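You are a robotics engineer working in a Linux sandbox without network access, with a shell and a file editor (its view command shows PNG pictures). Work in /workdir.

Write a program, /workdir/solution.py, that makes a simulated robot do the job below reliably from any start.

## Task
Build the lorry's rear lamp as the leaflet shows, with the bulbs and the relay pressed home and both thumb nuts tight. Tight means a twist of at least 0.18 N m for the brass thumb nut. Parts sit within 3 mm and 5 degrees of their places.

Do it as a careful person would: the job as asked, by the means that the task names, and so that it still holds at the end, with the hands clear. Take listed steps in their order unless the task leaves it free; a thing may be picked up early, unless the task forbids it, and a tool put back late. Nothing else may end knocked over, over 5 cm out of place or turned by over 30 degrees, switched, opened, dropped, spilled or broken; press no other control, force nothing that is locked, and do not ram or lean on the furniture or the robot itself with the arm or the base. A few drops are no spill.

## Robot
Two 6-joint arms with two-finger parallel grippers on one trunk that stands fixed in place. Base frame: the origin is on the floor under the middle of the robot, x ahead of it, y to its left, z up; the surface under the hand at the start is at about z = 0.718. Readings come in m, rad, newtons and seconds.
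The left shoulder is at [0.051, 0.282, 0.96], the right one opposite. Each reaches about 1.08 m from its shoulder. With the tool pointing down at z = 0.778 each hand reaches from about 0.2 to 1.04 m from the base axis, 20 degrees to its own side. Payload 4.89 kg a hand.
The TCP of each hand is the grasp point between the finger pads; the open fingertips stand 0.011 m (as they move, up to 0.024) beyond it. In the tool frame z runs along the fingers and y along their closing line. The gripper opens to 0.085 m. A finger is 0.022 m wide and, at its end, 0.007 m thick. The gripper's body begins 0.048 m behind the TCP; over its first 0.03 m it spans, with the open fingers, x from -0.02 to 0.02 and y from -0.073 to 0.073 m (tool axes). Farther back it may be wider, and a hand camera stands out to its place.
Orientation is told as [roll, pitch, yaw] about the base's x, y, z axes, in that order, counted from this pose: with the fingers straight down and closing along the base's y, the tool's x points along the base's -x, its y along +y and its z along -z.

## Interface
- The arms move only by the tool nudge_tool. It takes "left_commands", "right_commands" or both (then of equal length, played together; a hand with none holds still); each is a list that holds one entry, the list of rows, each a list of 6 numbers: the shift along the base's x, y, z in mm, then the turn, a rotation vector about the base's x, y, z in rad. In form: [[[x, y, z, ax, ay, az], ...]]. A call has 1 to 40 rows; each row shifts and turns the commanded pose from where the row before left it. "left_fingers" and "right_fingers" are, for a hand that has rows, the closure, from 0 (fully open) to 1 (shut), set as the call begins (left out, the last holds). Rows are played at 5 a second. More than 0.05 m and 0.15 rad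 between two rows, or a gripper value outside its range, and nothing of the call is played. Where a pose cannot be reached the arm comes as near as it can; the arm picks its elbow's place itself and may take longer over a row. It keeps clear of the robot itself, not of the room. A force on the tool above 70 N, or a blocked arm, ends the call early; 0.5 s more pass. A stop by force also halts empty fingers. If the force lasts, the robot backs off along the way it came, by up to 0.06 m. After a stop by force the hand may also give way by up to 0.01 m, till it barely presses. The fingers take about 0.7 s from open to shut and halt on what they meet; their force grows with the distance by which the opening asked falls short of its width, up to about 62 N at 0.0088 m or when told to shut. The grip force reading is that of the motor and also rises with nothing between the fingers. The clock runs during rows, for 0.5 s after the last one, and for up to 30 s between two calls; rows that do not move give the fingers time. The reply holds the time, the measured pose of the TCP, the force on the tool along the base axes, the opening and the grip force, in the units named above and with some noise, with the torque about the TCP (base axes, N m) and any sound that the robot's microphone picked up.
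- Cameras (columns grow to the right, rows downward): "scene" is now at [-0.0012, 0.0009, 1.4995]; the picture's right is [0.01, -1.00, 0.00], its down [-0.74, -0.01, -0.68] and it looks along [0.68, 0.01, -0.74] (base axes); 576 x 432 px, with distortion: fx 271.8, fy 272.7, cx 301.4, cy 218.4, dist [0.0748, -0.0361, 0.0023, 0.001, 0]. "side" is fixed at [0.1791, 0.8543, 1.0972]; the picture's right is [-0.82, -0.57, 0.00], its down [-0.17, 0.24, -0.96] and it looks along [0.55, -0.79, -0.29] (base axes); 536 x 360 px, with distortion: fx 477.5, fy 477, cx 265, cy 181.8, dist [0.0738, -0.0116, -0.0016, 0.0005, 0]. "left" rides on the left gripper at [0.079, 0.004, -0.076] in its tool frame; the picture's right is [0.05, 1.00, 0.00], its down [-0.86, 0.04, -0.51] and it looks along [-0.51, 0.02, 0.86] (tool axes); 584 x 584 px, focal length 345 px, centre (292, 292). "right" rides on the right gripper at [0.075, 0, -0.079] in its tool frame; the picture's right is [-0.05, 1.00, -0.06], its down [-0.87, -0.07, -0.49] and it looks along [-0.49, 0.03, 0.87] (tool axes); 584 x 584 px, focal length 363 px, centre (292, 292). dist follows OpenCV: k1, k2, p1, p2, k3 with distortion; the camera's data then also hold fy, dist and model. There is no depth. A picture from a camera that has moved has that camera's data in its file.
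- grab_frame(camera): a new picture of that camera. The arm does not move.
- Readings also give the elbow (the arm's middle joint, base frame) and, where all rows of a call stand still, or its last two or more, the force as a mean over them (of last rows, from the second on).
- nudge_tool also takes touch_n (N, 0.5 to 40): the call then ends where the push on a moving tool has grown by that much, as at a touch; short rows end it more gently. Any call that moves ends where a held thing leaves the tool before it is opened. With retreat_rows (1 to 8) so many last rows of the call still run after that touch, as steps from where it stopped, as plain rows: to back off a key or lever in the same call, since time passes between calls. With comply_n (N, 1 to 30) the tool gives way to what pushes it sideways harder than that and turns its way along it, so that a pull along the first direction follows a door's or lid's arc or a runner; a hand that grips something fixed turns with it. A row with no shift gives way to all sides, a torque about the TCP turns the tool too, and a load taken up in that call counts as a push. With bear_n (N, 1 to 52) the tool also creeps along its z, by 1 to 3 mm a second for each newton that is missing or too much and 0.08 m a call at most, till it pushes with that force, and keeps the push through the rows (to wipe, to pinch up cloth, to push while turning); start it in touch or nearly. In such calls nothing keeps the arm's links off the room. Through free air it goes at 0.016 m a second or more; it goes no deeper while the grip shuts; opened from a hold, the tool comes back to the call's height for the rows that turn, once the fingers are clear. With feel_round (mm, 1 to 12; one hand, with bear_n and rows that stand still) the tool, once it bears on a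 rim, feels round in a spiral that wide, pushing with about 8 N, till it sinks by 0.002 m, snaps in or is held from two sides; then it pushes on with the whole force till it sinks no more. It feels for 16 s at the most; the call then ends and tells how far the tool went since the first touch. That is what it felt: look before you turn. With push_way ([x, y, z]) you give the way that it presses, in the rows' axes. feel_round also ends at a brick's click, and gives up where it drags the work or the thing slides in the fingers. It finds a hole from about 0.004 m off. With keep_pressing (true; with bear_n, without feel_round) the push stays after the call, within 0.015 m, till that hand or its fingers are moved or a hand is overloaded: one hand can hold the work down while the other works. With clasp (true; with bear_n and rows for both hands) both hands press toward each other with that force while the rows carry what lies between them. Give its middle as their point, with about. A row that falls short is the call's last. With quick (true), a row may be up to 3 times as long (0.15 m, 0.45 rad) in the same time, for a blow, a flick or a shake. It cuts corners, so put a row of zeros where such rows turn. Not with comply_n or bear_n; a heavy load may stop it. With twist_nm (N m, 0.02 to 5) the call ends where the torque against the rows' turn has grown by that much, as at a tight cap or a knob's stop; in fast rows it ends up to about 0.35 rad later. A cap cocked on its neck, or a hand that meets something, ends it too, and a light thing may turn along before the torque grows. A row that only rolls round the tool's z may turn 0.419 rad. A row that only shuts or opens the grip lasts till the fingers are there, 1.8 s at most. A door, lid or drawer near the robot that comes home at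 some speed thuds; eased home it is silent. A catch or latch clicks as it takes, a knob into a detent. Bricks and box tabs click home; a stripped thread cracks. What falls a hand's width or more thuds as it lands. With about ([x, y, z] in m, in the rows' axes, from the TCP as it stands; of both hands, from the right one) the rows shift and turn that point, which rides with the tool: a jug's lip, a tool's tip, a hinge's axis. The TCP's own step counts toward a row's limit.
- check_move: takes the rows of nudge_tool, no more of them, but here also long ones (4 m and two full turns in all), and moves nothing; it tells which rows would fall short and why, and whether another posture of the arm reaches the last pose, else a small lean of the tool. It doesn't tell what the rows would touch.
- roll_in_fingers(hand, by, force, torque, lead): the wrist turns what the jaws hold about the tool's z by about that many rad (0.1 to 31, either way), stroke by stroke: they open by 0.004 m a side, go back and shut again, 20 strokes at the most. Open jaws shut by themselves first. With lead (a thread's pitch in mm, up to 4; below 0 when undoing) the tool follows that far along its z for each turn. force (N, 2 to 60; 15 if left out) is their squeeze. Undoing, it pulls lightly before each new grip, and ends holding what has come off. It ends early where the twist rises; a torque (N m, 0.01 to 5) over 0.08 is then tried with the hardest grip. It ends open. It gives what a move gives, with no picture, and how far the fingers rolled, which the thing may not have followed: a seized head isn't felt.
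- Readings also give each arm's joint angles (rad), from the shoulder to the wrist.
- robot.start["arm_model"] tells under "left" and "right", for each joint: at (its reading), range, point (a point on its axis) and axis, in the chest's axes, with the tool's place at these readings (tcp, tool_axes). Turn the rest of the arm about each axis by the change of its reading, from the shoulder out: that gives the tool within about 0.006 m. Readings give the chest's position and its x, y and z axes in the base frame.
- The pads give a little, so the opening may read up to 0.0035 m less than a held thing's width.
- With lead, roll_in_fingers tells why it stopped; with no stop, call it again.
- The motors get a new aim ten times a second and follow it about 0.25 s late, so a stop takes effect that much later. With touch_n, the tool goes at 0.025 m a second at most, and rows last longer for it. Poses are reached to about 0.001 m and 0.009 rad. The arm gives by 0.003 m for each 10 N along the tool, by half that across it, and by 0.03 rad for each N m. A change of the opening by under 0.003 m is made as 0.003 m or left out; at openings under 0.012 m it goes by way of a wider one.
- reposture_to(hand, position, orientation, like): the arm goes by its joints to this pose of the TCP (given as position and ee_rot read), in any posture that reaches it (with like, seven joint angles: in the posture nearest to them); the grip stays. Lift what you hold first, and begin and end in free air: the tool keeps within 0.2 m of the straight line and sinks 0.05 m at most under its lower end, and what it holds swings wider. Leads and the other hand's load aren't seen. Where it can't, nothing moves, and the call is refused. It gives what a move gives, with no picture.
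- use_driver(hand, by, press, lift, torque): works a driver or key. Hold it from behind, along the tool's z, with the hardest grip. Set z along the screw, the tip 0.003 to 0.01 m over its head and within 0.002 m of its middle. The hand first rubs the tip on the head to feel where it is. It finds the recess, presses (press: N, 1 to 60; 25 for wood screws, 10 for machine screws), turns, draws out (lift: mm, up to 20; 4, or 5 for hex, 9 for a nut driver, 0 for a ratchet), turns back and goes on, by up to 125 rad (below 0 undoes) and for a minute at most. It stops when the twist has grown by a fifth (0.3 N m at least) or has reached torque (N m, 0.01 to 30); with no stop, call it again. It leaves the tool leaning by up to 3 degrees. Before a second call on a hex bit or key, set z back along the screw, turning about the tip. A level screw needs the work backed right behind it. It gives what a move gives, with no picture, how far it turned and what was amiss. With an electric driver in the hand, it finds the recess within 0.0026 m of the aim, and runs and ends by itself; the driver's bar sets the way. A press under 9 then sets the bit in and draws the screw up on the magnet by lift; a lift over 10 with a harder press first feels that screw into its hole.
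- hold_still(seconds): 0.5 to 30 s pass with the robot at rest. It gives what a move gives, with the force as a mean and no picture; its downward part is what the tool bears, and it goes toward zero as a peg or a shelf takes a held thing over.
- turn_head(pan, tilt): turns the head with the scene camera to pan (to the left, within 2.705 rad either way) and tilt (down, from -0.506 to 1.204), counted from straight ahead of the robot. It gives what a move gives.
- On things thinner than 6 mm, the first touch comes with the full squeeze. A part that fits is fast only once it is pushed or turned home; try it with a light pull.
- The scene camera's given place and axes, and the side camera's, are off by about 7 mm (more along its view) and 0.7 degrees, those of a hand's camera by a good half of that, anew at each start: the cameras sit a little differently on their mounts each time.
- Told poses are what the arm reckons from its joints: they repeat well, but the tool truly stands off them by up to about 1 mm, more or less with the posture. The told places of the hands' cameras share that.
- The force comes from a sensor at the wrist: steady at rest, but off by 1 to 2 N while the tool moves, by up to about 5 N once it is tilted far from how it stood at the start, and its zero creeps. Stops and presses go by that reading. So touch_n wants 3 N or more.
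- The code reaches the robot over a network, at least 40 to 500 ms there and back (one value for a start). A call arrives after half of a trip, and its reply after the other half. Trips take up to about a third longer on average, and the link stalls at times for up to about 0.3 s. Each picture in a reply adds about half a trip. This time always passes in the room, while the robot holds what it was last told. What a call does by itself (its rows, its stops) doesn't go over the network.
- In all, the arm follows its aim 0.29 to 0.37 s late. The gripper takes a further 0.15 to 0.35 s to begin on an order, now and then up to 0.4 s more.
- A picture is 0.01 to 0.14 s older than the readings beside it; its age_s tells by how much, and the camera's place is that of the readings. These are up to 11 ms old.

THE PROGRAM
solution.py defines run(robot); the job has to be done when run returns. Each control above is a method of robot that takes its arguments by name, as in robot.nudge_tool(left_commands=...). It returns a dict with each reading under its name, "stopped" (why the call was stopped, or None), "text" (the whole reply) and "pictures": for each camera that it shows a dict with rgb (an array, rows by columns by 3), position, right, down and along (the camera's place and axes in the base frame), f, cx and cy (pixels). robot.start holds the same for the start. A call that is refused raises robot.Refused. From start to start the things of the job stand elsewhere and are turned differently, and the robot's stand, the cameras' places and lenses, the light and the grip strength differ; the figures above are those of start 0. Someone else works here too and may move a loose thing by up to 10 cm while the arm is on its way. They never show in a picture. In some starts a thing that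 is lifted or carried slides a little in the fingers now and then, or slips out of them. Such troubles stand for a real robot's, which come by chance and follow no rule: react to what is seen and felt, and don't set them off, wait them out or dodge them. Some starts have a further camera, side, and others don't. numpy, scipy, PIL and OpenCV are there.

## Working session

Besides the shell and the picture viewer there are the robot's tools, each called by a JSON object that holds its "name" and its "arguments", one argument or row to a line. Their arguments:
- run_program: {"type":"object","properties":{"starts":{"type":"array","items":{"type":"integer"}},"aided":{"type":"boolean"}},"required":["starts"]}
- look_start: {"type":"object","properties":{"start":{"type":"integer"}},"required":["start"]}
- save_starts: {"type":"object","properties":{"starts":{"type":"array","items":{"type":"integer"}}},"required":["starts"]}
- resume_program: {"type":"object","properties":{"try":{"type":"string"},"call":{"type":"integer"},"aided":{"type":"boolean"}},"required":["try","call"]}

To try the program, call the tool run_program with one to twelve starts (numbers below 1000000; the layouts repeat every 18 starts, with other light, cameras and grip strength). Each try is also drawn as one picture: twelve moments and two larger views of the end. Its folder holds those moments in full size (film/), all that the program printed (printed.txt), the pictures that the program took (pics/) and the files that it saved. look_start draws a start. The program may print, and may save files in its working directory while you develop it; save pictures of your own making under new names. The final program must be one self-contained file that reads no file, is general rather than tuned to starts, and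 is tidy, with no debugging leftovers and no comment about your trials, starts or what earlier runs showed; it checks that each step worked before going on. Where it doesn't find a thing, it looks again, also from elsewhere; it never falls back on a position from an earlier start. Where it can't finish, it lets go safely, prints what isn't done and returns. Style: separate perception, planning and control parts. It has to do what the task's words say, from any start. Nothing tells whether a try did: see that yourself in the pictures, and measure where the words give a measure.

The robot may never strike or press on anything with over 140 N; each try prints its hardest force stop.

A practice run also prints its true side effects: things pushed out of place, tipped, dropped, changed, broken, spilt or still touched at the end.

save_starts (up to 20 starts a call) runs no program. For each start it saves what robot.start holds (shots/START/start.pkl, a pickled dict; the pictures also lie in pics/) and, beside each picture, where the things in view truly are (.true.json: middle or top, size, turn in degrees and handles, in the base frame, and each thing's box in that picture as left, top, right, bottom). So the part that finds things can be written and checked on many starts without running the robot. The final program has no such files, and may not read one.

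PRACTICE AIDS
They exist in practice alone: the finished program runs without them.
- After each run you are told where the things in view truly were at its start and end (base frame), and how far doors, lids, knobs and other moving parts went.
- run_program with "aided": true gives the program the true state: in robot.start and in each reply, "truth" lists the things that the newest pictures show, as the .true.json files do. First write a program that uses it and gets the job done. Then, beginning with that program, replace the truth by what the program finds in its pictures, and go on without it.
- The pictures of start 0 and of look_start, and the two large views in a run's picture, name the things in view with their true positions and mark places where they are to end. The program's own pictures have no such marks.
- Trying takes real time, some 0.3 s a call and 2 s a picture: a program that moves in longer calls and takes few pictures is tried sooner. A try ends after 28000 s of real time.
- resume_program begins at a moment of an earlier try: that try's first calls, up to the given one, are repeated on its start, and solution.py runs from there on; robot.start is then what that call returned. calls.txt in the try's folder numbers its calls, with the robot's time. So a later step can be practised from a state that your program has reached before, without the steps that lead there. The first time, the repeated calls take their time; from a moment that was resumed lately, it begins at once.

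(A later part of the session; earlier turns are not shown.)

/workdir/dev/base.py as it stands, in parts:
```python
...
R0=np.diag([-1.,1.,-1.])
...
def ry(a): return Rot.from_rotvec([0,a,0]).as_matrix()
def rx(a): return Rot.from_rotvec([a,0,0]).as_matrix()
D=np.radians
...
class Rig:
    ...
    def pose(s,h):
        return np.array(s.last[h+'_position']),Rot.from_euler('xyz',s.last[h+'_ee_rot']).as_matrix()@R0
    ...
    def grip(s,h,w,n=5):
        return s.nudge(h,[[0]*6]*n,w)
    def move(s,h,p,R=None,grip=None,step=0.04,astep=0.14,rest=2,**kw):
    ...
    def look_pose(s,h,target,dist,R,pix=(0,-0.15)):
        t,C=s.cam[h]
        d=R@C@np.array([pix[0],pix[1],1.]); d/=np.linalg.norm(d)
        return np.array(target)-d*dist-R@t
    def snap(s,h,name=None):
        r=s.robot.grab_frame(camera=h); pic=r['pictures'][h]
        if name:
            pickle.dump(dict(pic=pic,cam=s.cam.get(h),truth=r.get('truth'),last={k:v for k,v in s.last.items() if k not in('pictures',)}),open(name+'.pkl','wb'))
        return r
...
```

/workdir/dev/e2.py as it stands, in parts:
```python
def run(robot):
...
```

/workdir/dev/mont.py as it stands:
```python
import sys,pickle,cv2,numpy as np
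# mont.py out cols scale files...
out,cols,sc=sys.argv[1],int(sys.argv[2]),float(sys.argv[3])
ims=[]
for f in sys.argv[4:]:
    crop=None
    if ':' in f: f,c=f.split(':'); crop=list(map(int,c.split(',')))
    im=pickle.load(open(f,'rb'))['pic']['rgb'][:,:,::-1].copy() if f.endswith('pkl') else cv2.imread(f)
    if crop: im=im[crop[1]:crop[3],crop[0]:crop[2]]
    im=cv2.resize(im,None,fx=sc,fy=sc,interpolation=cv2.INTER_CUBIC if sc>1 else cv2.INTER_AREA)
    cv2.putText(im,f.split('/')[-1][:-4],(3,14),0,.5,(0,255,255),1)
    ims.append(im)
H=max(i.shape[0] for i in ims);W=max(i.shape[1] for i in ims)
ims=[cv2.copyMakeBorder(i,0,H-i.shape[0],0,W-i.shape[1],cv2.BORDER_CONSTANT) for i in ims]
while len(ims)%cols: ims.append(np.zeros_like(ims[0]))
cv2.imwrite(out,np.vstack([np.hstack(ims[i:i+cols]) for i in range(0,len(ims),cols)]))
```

```bash
cd /workdir
cat > dev/cal0.py <<'E'
import sys,pickle,glob,numpy as np,cv2
from scipy.spatial.transform import Rotation as Rot
from scipy.optimize import least_squares
np.set_printoptions(precision=3,suppress=True,linewidth=200)
def rz(a): return Rot.from_rotvec([0,0,a]).as_matrix()
class V:
    def __init__(s,f):
        d=pickle.load(open(f,'rb')); p=d['pic']; s.d=d
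        s.rgb=p['rgb']; s.C0=np.array(p['position']); A=np.array([p['right'],p['down'],p['along']]).T
        s.A0=Rot.from_matrix(A).as_matrix(); s.f0=p['f']; s.set(np.zeros(7))
        s.g=cv2.cvtColor(s.rgb,cv2.COLOR_RGB2GRAY).astype(np.float32)
    def set(s,e):
        s.C=s.C0+s.A0@e[:3]*1e-3; s.A=s.A0@Rot.from_rotvec(e[3:6]*1e-3).as_matrix(); s.f=s.f0*(1+e[6]*1e-3)
    def proj(s,P):
        q=(P-s.C)@s.A; return q[...,:2]/q[...,2:]*s.f+291.5
    def hit(s,uv,z):
        d=np.concatenate([(np.array(uv,float)-291.5)/s.f,np.ones(np.shape(uv)[:-1]+(1,))],-1)@s.A.T
        return s.C+d*((z-s.C[2])/d[...,2:])
def grid(c,yaw,w,h,res):
    u,v=np.meshgrid((np.arange(w)-(w-1)/2)*res,-(np.arange(h)-(h-1)/2)*res)
    return c+np.stack([u,v,0*u],-1)@rz(yaw).T
def rect(v,G,im=None):
    m=v.proj(G).astype(np.float32); return cv2.remap(v.g if im is None else im,m[...,0],m[...,1],cv2.INTER_CUBIC)
def calib(run,h,use=None,freef=False,verbose=True):
    vs=[V(f'{run}/cal_{h}{i}.pkl') for i in range(10)]
    H=[t for v in vs for t in v.d['truth'] if 'housing' in t['name']][0]
    sc=H['size'][0]/0.32
    c=np.array(H['centre']);c[2]=H['foot_top_z'][0]+0.0145*sc; yaw=np.radians(H['yaw'])
    res=0.0005*sc; G=grid(c,yaw,720,340,res)
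    ims=[rect(v,G) for v in vs]
    hp=[cv2.GaussianBlur(np.log(np.maximum(i,0)+20),(0,0),1.0) for i in ims]; hp=[i-cv2.GaussianBlur(i,(0,0),5) for i in hp]
    if verbose==2: cv2.imwrite('pics/m.png',np.vstack([np.hstack([rect(v,G,v.rgb[:,:,::-1].copy()) for v in vs[k:k+2]]) for k in (0,2,4)]))
    pts=[(-0.128,-0.050,0),(-0.1,-0.05,0),(-0.08,-0.016,0),(0,-0.016,0),(0.083,-0.016,0),(0.079,-0.046,0),(0.042,-0.033,0.006)]
    obs=[];P0=[]
    for j,(x,y,dz) in enumerate(pts):
        u=int(359.5+x/0.0005);w=int(169.5-y/0.0005); a,b=(28,14) if dz==0 else (20,20)
        T=hp[0][w-b:w+b+1,u-a:u+a+1]; P0.append(G[w,u])
        for i,v in enumerate(vs):
            S=26;m=cv2.matchTemplate(hp[i][w-b-S:w+b+S+1,u-a-S:u+a+S+1],T,cv2.TM_CCOEFF_NORMED)
            _,q,_,(mx,my)=cv2.minMaxLoc(m)
            if q<0.8 or min(mx,my)==0 or max(mx,my)==2*S: continue
            pk=lambda l,c_,r:0.5*(l-r)/(l-2*c_+r)
            dx=mx-S+pk(*m[my,mx-1:mx+2]);dy=my-S+pk(*m[my-1:my+2,mx])
            obs.append((i,j,v.proj(G[w,u]+rz(yaw)@[dx*res,-dy*res,0])))
    use=use or list(range(10))
    def res_(x,all=False):
        e=x[:7].copy()
        if not freef: e[6]=0
        for v in vs: v.set(e)
        P=np.array(P0)+x[7:].reshape(-1,3)*1e-3
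        return np.concatenate([vs[i].proj(P[j])-uv for i,j,uv in obs if all or i in use]+([] if all else [x[:3]*0.02]))
    r=least_squares(res_,np.zeros(7+3*len(pts)),loss='soft_l1',f_scale=0.5)
    e=res_(r.x,True).reshape(-1,2); P=np.array(P0)+r.x[7:].reshape(-1,3)*1e-3
    if verbose:
        print(run[-7:],h,len(obs),'e',r.x[:7],'view rms',np.array([np.sqrt((e[[o[0]==i for o in obs]]**2).sum(1).mean()) for i in range(10)]).round(1))
        print('     meanP',P[:6].mean(0)*1000,'z',P[:,2]*1000-H['foot_top_z'][0]*1000,'len',np.linalg.norm(P[0]-P[4])/sc*1000)
    return r.x[:7],vs,P
if __name__=='__main__':
  for use,ff in ((None,False),(None,True),([0,1,2,3,4],False)):
    for s in (0,7,9,12):
        for h in ('left','right'): calib(f'runs/004_start{s}',h,use,ff,verbose=2)
    print()
E
python3 dev/cal0.py
```

```text
_start0 left 32 e [ -1.352   6.718   6.369  -3.559  14.124  -0.817 -84.59 ] view rms [1.5 8.1 0.7 7.9 nan 7.  3.4 2.  2.7 nan]
     meanP [708.545  40.528 755.607] z [ 14.247  13.641 -45.661  39.585 135.654  14.175  20.526] len 198.32407205458568
_start0 right 59 e [ 0.052  3.892 -1.181  6.321 -3.969  5.66  -4.859] view rms [0.1 0.3 0.2 0.3 0.1 0.2 0.3 0.4 0.1 0.2]
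     meanP [705.222  26.919 742.712] z [15.797 15.759 15.733 15.717 15.622 15.646 23.24 ] len 214.74269960507485
_start7 left 59 e [-2.627 -1.968 -3.698 -4.149  1.145  5.548  8.006] view rms [0.2 0.2 0.1 0.2 0.3 0.2 0.3 0.1 0.3 0.4]
     meanP [656.939  23.406 742.029] z [15.845 15.897 16.111 16.198 16.122 16.002 24.209] len 214.78741693555207
_start7 right 55 e [-3.521 -1.19  13.806  8.27   5.03   3.114 55.852] view rms [0.2 0.1 0.3 0.2 0.1 0.2 0.2 0.3 0.2 0.4]
     meanP [660.946  20.123 741.876] z [15.513 15.766 15.886 16.003 16.062 16.023 23.478] len 202.71814375040174
_start9 left 63 e [ 1.127  0.621 -1.034  6.474  3.247  7.803 23.995] view rms [0.1 0.2 0.1 0.2 0.1 0.3 0.3 0.4 0.4 0.2]
     meanP [654.592 108.695 741.264] z [14.975 15.088 15.33  15.345 15.384 15.46  23.443] len 214.47320434484232
_start9 right 57 e [   1.618   -2.319    3.041   -0.545    4.218   16.287 -176.312] view rms [0.3 0.2 0.1 0.1 0.2 0.2 0.9 0.7 0.2 0.3]
     meanP [656.013 110.53  742.721] z [16.529 16.66  16.716 16.826 16.735 16.86  24.809] len 209.923894380035
start12 left 58 e [-2.899  3.338 -0.828  1.246  3.713 -0.491 78.642] view rms [0.2 0.4 0.3 0.2 0.2 0.3 0.1 0.3 0.3 0.2]
     meanP [680.818 -10.748 737.22 ] z [15.126 15.186 15.194 15.214 15.356 15.242 22.001] len 214.2421204732603
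start12 right 56 e [ 1.75   0.754 -0.237 -1.699 -6.358 -4.938 27.071] view rms [0.5 0.2 0.2 0.3 0.2 0.4 0.2 0.3 0.3 0.3]
     meanP [678.896  -9.438 737.189] z [15.326 15.094 15.182 15.178 15.216 15.14  22.488] len 212.44279956176246

_start0 left 32 e [-1.086  7.048  5.236 -2.088 13.158 -0.793  6.186] view rms [1.5 8.  0.8 7.9 nan 6.9 3.4 2.  2.6 nan]
     meanP [712.914  26.639 742.449] z [ 14.133  13.581  46.945  22.532 -18.633  14.134  20.613] len 228.64736474693115
_start0 right 59 e [-0.035  3.821 -1.451  6.217 -3.556  5.477  1.905] view rms [0.1 0.2 0.2 0.4 0.1 0.2 0.2 0.4 0.1 0.2]
     meanP [705.225  26.883 742.684] z [15.776 15.703 15.701 15.689 15.601 15.632 23.21 ] len 214.60321171256265
_start7 left 59 e [-2.671 -1.966 -3.473 -4.221  1.359  5.426 -1.322] view rms [0.1 0.2 0.1 0.2 0.3 0.2 0.3 0.1 0.3 0.4]
     meanP [656.934  23.398 742.049] z [15.885 15.924 16.106 16.205 16.141 16.035 24.238] len 214.8308818646217
_start7 right 55 e [-3.496 -1.212 14.069  8.142  4.881  3.331 -1.431] view rms [0.2 0.2 0.3 0.3 0.1 0.2 0.2 0.3 0.2 0.4]
     meanP [660.955  20.141 741.895] z [15.539 15.8   15.898 16.009 16.077 16.046 23.496] len 202.76253319296316
_start9 left 63 e [ 1.121  0.621 -1.013  6.467  3.277  7.792 -0.133] view rms [0.1 0.2 0.1 0.2 0.1 0.3 0.3 0.4 0.4 0.2]
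     meanP [654.591 108.695 741.266] z [14.98  15.091 15.33  15.346 15.387 15.464 23.444] len 214.47795838566103
_start9 right 57 e [ 1.725 -2.278  3.375 -0.547  3.722 16.494 -2.242] view rms [0.3 0.2 0.2 0.1 0.2 0.2 0.9 0.7 0.2 0.2]
     meanP [656.014 110.554 742.767] z [16.627 16.732 16.753 16.847 16.748 16.895 24.818] len 209.97789547964945
start12 left 58 e [-2.935  3.317 -0.577  1.112  3.894 -0.613 -1.366] view rms [0.2 0.4 0.3 0.2 0.2 0.3 0.1 0.3 0.3 0.2]
     meanP [680.815 -10.753 737.235] z [15.162 15.207 15.177 15.211 15.372 15.285 22.02 ] len 214.26899207994822
start12 right 56 e [ 1.851  0.782  0.191 -1.737 -6.841 -4.716 -2.479] view rms [0.4 0.2 0.2 0.3 0.1 0.4 0.2 0.3 0.3 0.3]
     meanP [678.901  -9.405 737.222] z [15.391 15.137 15.211 15.196 15.211 15.185 22.521] len 212.50683702708255

_start0 left 32 e [-5.555 12.801  7.166 21.109 28.612  4.828 -6.221] view rms [1.6 8.6 1.  6.9 nan 6.8 4.9 4.  3.7 nan]
     meanP [709.921  29.331 754.127] z [ 17.439  14.533  81.075 -16.087  56.773   9.031  15.48 ] len 195.3901784439797
_start0 right 59 e [-0.516 -2.567 10.134  6.365 -4.274  5.165 33.054] view rms [0.1 0.1 0.1 0.1 0.1 5.7 7.4 8.5 0.1 0.3]
     meanP [705.196  26.943 729.656] z [ 2.667  2.707  2.681  2.647  2.59   2.645 10.245] len 214.76786761361242
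_start7 left 59 e [-2.568 -3.71   0.338 -2.407  1.357  5.212  7.514] view rms [0.1 0.1 0.1 0.1 0.1 2.1 2.9 3.5 0.2 0.7]
     meanP [657.021  23.417 737.36 ] z [11.193 11.245 11.526 11.457 11.402 11.339 19.461] len 214.82391602916528
_start7 right 55 e [-2.585  4.159  1.517  6.944  4.812  2.347 93.796] view rms [ 0.1  0.1  0.2  0.2  0.1  6.7  9.6 10.2  0.1  0.6]
     meanP [660.951  20.033 755.634] z [29.652 29.663 29.704 29.61  29.637 29.538 36.961] len 202.3236699304978
_start9 left 63 e [  0.929  -0.731   1.799   5.732   3.558   8.131 -22.647] view rms [0.2 0.1 0.1 0.1 0.1 1.4 1.6 2.5 0.4 0.2]
     meanP [654.572 108.719 738.088] z [11.738 11.86  12.192 12.124 12.268 12.349 20.219] len 214.51311264771084
_start9 right 57 e [  2.012   2.076  -4.268  -0.141   3.457  16.224 -92.34 ] view rms [0.2 0.1 0.1 0.1 0.1 3.4 5.  6.4 0.3 0.3]
     meanP [656.096 110.496 751.221] z [25.339 25.002 25.091 25.306 25.245 25.341 33.32 ] len 209.65785918505344
start12 left 58 e [-2.359  5.923 -6.567  2.673  3.197 -1.333 32.003] view rms [0.2 0.1 0.1 0.2 0.2 2.6 3.9 4.9 0.5 0.4]
     meanP [680.787 -10.875 743.421] z [21.717 21.615 21.401 21.459 21.503 20.832 28.334] len 214.20862631945016
start12 right 56 e [  0.193 -11.808  22.094  -0.446  -6.447  -4.81  191.595] view rms [ 0.4  0.2  0.2  0.2  0.2 10.7 16.2 17.5  0.4  0.4]
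     meanP [678.9    -9.486 711.396] z [-10.403 -10.655 -10.767 -10.664 -10.559 -10.573  -3.324] len 212.36020230273536
/workdir/dev/cal0.py:55: RuntimeWarning: Mean of empty slice.
  print(run[-7:],h,len(obs),'e',r.x[:7],'view rms',np.array([np.sqrt((e[[o[0]==i for o in obs]]**2).sum(1).mean()) for i in range(10)]).round(1))
numpy/_core/_methods.py:144: RuntimeWarning: invalid value encountered in scalar divide
  ret = ret.dtype.type(ret / rcount)
```

View /workdir/pics/m.png

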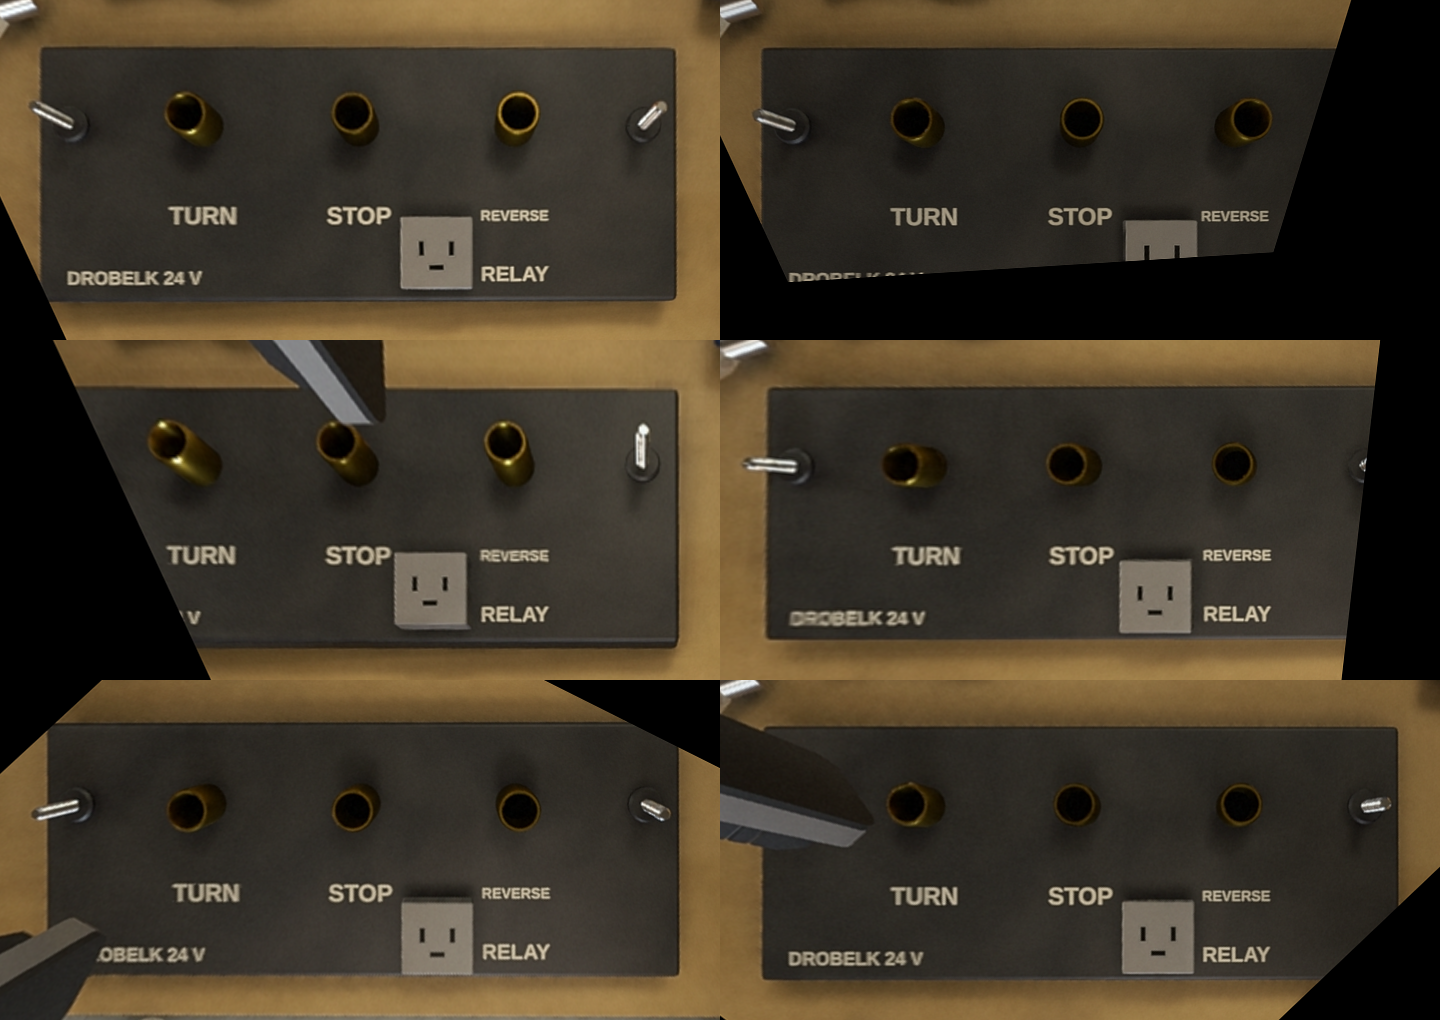

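```bash
cd /workdir; cat > dev/e3.py <<'E'
def run(robot):
    g=Rig(robot)
    def view(h,nm,tg,dist,yaw,pitch,roll=0,pix=(0,-0.15)):
        R=rz(D(yaw))@ry(D(pitch))@rx(D(roll))@R0
        p=g.look_pose(h,tg,dist,R,pix=pix)
        c=g.pose(h)[0]
        g.move(h,[c[0],c[1],max(c[2],0.86)],rest=0); g.move(h,[p[0],p[1],max(p[2],0.86)],R,rest=0)
        r=g.move(h,p,R,rest=3); print(nm,p[2].round(3),((p-g.pose(h)[0])*1000).round())
        g.snap(h,nm)
    g.move('right',[0.55,-0.45,1.0])
    view('left','s_refl',(0.588,0.426,0.73),0.15,0,-30)
    view('left','s_refl2',(0.588,0.426,0.73),0.15,-90,-35)
    view('left','t_refl',(0.588,0.426,0.73),0.15,-90,0,pix=(0,-0.5))
    view('left','t_bulb',(0.548,0.291,0.728),0.14,-90,0,pix=(0,-0.5))
    view('left','s_bulb',(0.548,0.291,0.728),0.14,-20,-35)
    view('left','s_reflt',(0.616,0.201,0.736),0.15,-85,-30)
    view('left','s_nut',(0.6,0.041,0.725),0.14,-85,-35)
    view('left','s_stud',(0.747,0.15,0.755),0.14,0,-35)
    view('left','s_sock',(0.752,0.085,0.755),0.14,0,-35)
    view('left','t_sock',(0.752,0.085,0.755),0.13,0,0,pix=(0,-0.5))
    view('left','t_rack',(0.765,0.25,0.74),0.2,0,0,pix=(0,-0.3))
    view('left','s_bez',(0.88,0.1,0.74),0.17,0,-25)
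    g.move('left',[0.6,0.15,0.95],R0)
    view('right','s_wl',(0.535,-0.123,0.745),0.17,90,-40)
    view('right','s_al',(0.709,-0.231,0.753),0.17,0,-38)
    view('right','t_al',(0.709,-0.231,0.753),0.17,0,0,pix=(0,-0.5))
    view('right','t_rs',(0.708,-0.035,0.75),0.13,0,0,pix=(0,-0.5))
    view('right','s_rs',(0.708,-0.035,0.75),0.14,0,-30)
    view('right','t_bez',(0.885,-0.05,0.74),0.22,90,0,pix=(0,-0.4))
    view('right','s_rel',(0.957,-0.391,0.731),0.14,110,-25)
    view('right','t_poc',(0.9,-0.31,0.74),0.15,60,0,pix=(0,-0.4))
    for op in (0.085,0.05,0.025,0.0):
        g.grip('left',op,6)
        view('right','g_side%d'%(op*1000),(0.58,0.15,1.0),0.3,90,-60,pix=(0,-0.1))
    g.move('left',[0.6,0.15,0.95],rz(D(-90))@R0)
    for op in (0.085,0.065,0.05,0.025,0.0):
        g.grip('left',op,7); print(g.last['left_opening'])
        g.snap('right','g_front%d'%(op*1000))
    g.move('left',[0.6,0.15,0.95],R0)
    view('right','g_arm',(0.52,0.2,1.1),0.55,90,-60,pix=(0,-0.15))
E
cat dev/base.py dev/e3.py > solution.py
python3 - <<'E'
s=open('/workdir/dev/cal0.py').read()
s=s.replace("def calib(run,h,use=None,freef=False,verbose=True):","def calib(run,h,use=None,freef=False,verbose=True,e0=np.zeros(7),S=60):")
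s=s.replace("    sc=H['size'][0]/0.32","    for v in vs: v.set(e0)\n    sc=H['size'][0]/0.32").replace("+0.0145*sc","+0.016*sc")
s=s.replace("G=grid(c,yaw,720,340,res)","G=grid(c,yaw,840,460,res)").replace("u=int(359.5+x/0.0005);w=int(169.5-y/0.0005)","u=int(419.5+x/0.0005)+ox;w=int(229.5-y/0.0005)+oy").replace("S=26;","")
s=s.replace("    obs=[];P0=[]","""    T=np.ones((300,680),np.float32);T[22:-22,20:-20]=0
    _,_,_,(ox,oy)=cv2.minMaxLoc(cv2.matchTemplate(ims[0],T,cv2.TM_CCOEFF_NORMED)); ox-=80; oy-=80
    obs=[];P0=[]""")
s=s.replace("(-0.128,-0.050,0),(-0.1,-0.05,0),(-0.08,-0.016,0),(0,-0.016,0),(0.083,-0.016,0),(0.079,-0.046,0),(0.042,-0.033,0.006)","(-0.133,-0.052,0),(-0.105,-0.052,0),(-0.079,-0.021,0),(0,-0.021,0),(0.08,-0.021,0),(0.079,-0.05,0),(0.039,-0.04,0.008)")
s=s.replace("    return r.x[:7],vs,P","    e=r.x[:7].copy(); e[6]*=freef\n    return e,vs,P")
s=s[:s.index("if __name__")]+"""if __name__=='__main__':
    out={}
    for s in (0,7,9,12):
        for h in ('left','right'):
            e=calib(f'runs/004_start{s}',h,verbose=0)[0]; out[s,h]=calib(f'runs/004_start{s}',h,e0=e,S=12)[0]
    pickle.dump(out,open('dev/cal.pkl','wb'))
"""
s=s.replace("loss='soft_l1',f_scale=0.5)","loss='soft_l1',f_scale=0.5,max_nfev=60); r=least_squares(res_,r.x,loss='cauchy',f_scale=0.5,max_nfev=60)")
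open('/workdir/dev/cal0.py','w').write(s)
E
python3 dev/cal0.py 2>/dev/null
```

```text
_start0 left 60 e [   1.5      7.464    7.271   -5.036    3.827   -2.623 -117.947] view rms [0.3 0.2 0.1 0.1 0.1 0.3 0.2 0.3 0.1 0.1]
     meanP [698.497  30.719 741.971] z [14.987 15.023 14.96  14.907 14.956 14.99  22.732] len 215.83652784015968
_start0 right 59 e [  0.092   3.863  -1.185   6.234  -4.058   5.32  -36.487] view rms [0.1 0.2 0.2 0.3 0.1 0.2 0.2 0.4 0.  0.2]
     meanP [698.91   26.316 742.712] z [15.902 15.724 15.689 15.697 15.626 15.63  23.455] len 215.19548894852082
_start7 left 60 e [ -2.584  -2.044  -3.725  -4.366   0.985   5.546 713.396] view rms [0.1 0.2 0.1 0.2 0.3 0.2 0.3 0.1 0.3 0.4]
     meanP [653.894  29.528 742.033] z [15.8   15.849 16.054 16.164 16.13  16.201 24.193] len 215.61528563989182
_start7 right 50 e [  -3.361   -1.276   13.581    7.722    4.46     2.606 -764.781] view rms [0.1 0.1 0.1 0.2 0.1 0.1 0.2 0.3 0.3 0.1]
     meanP [652.804  58.676 697.79 ] z [-248.866   15.562   15.93    15.998   16.083   16.036   24.06 ] len 487.8532133855525
_start9 left 62 e [   1.204    0.576   -0.984    6.35     2.893    7.943 -111.927] view rms [0.1 0.2 0.1 0.2 0.1 0.4 0.3 0.4 0.4 0.2]
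     meanP [651.355 111.078 741.233] z [14.926 15.023 15.279 15.347 15.409 15.416 23.514] len 216.28647112536947
_start9 right 57 e [   1.743   -1.904    2.477    0.008    3.7     16.466 1926.468] view rms [0.3 0.2 0.1 0.1 0.1 0.1 0.8 1.1 0.2 0.2]
     meanP [652.439 104.916 743.084] z [16.469 17.008 17.166 17.254 17.275 17.33  25.387] len 214.83029921205699
start12 left 58 e [ -2.774   3.021  -0.809   0.146   3.219  -0.717 -27.115] view rms [0.2 0.4 0.2 0.2 0.1 0.2 0.1 0.1 0.1 0.1]
     meanP [674.316  -1.16  737.168] z [15.078 15.141 15.092 15.178 15.325 15.196 23.025] len 215.615928480884
start12 right 56 e [ 1.815  0.81  -0.337 -1.57  -6.563 -5.044 72.332] view rms [0.5 0.2 0.1 0.4 0.1 0.3 0.1 0.2 0.3 0.1]
     meanP [672.435  -8.457 737.27 ] z [15.624 15.184 15.198 15.197 15.234 15.185 22.979] len 215.2341088081179
```

{"name": "run_program", "arguments": {
  "starts": [0],
  "aided": true
}}

```text
start 0: the program ran to its end; ended at 167 s after 118 calls; force stops 0; side effects: none; picture: runs/005_start0/film.png
truly, at the start (base frame, m): lamp reflector middle [0.588, 0.426, 0.73], turned -58.0 degrees; amber lamp lens middle [0.709, -0.231, 0.753], turned 52.0 degrees; lamp reflector middle [0.616, 0.201, 0.736], turned -85.0 degrees; red lamp lens middle [0.826, -0.382, 0.749], turned 133.0 degrees; lamp reflector middle [0.844, 0.259, 0.739], turned -158.0 degrees; white lamp lens middle [0.535, -0.123, 0.745], turned 85.0 degrees; chrome lamp bezel middle [0.885, 0.019, 0.741], turned -85.0 degrees; lamp bulb middle [0.739, 0.274, 0.737], turned 150.0 degrees; lamp bulb middle [0.919, 0.302, 0.728], turned -42.0 degrees; lamp bulb middle [0.548, 0.291, 0.728], turned -22.0 degrees; brass thumb nut middle [0.6, 0.041, 0.725], turned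 -36.0 degrees; brass thumb nut middle [0.831, -0.253, 0.734], turned 45.0 degrees; flasher relay middle [0.957, -0.391, 0.731], turned -53.0 degrees; rear lamp housing middle [0.737, 0.006, 0.747], turned -85.0 degrees; lamp kit board middle [0.788, 0.01, 0.73], turned -85.0 degrees; teal bike shorts middle [0.799, -0.562, 0.751], its own corners (two of the hem, then the upper outer ends) [[0.751, -0.556, 0.719], [0.767, -0.673, 0.719], [0.877, -0.678, 0.723], [0.889, -0.526, 0.721]], the middle of its top edge [0.827, -0.637, 0.719], 19% lying open
truly, at the end (base frame, m): lamp reflector middle [0.588, 0.426, 0.73], turned -58.0 degrees; amber lamp lens middle [0.709, -0.231, 0.753], turned 52.0 degrees; lamp reflector middle [0.533, 0.175, 0.73], turned -92.0 degrees; red lamp lens middle [0.826, -0.382, 0.749], turned 133.0 degrees; lamp reflector middle [0.844, 0.259, 0.739], turned -158.0 degrees; white lamp lens middle [0.535, -0.123, 0.745], turned 85.0 degrees; chrome lamp bezel middle [0.885, 0.019, 0.741], turned -85.0 degrees; lamp bulb middle [0.739, 0.274, 0.737], turned 150.0 degrees; lamp bulb middle [0.919, 0.302, 0.728], turned -42.0 degrees; lamp bulb middle [0.548, 0.291, 0.728], turned -22.0 degrees; brass thumb nut middle [0.6, 0.041, 0.725], turned -36.0 degrees; brass thumb nut middle [0.831, -0.253, 0.734], turned 45.0 degrees; flasher relay middle [0.957, -0.391, 0.731], turned -53.0 degrees; rear lamp housing middle [0.737, 0.006, 0.747], turned -85.0 degrees; lamp kit board middle [0.788, 0.01, 0.73], turned -85.0 degrees
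s_refl 0.796 [-0. -0.  0.]
s_refl2 0.795 [-0.  0.  0.]
t_refl 0.804 [ 0. -0.  1.]
t_bulb 0.792 [-0. -1. -1.]
s_bulb 0.787 [0. 0. 0.]
s_reflt 0.802 [-1. -0. -0.]
s_nut 0.784 [-0. -0.  0.]
s_stud 0.814 [0. 0. 1.]
s_sock 0.814 [-1. -1. -1.]
t_sock 0.809 [-1.  0. -0.]
t_rack 0.858 [ 0. -0.  0.]
s_bez 0.821 [-0. -1.  0.]
s_wl 0.814 [0. 1. 1.]
s_al 0.824 [ 1.  1. -0.]
t_al 0.843 [-0.  1.  0.]
t_rs 0.8 [ 0.  0. -1.]
s_rs 0.806 [-0. -0.  0.]
t_bez 0.878 [13.  2.  0.]
s_rel 0.788 [ 13. -50. -58.]
t_poc 0.809 [-0.  0.  0.]
g_side85 1.057 [-1.  0.  0.]
g_side50 1.057 [ 1. -1. -1.]
g_side25 1.057 [-0.  0.  0.]
g_side0 1.057 [ 1. -1.  0.]
0.085
0.0648
0.05
0.0248
0.0
g_arm 1.211 [-0.  1.  1.]
```

```bash
cd /workdir; R=runs/005_start0; C=:170,110,420,360; T=:170,0,420,250; python3 dev/mont.py pics/m.png 4 1.9 $R/s_refl.pkl$C $R/s_refl2.pkl$C $R/t_refl.pkl$T $R/t_bulb.pkl$T $R/s_bulb.pkl$C $R/s_nut.pkl$C $R/s_stud.pkl$C $R/s_sock.pkl$C $R/t_sock.pkl$T $R/s_wl.pkl$C $R/s_al.pkl$C $R/t_rs.pkl$T $R/s_rs.pkl$C $R/s_bez.pkl$C $R/t_poc.pkl:170,30,420,280 $R/s_reflt.pkl$C;  python3 dev/mont.py pics/m2.png 3 1 $R/g_side85.pkl $R/g_side0.pkl $R/g_arm.pkl $R/g_front85.pkl $R/g_front50.pkl $R/g_front25.pkl
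```

```text
(no output)
```

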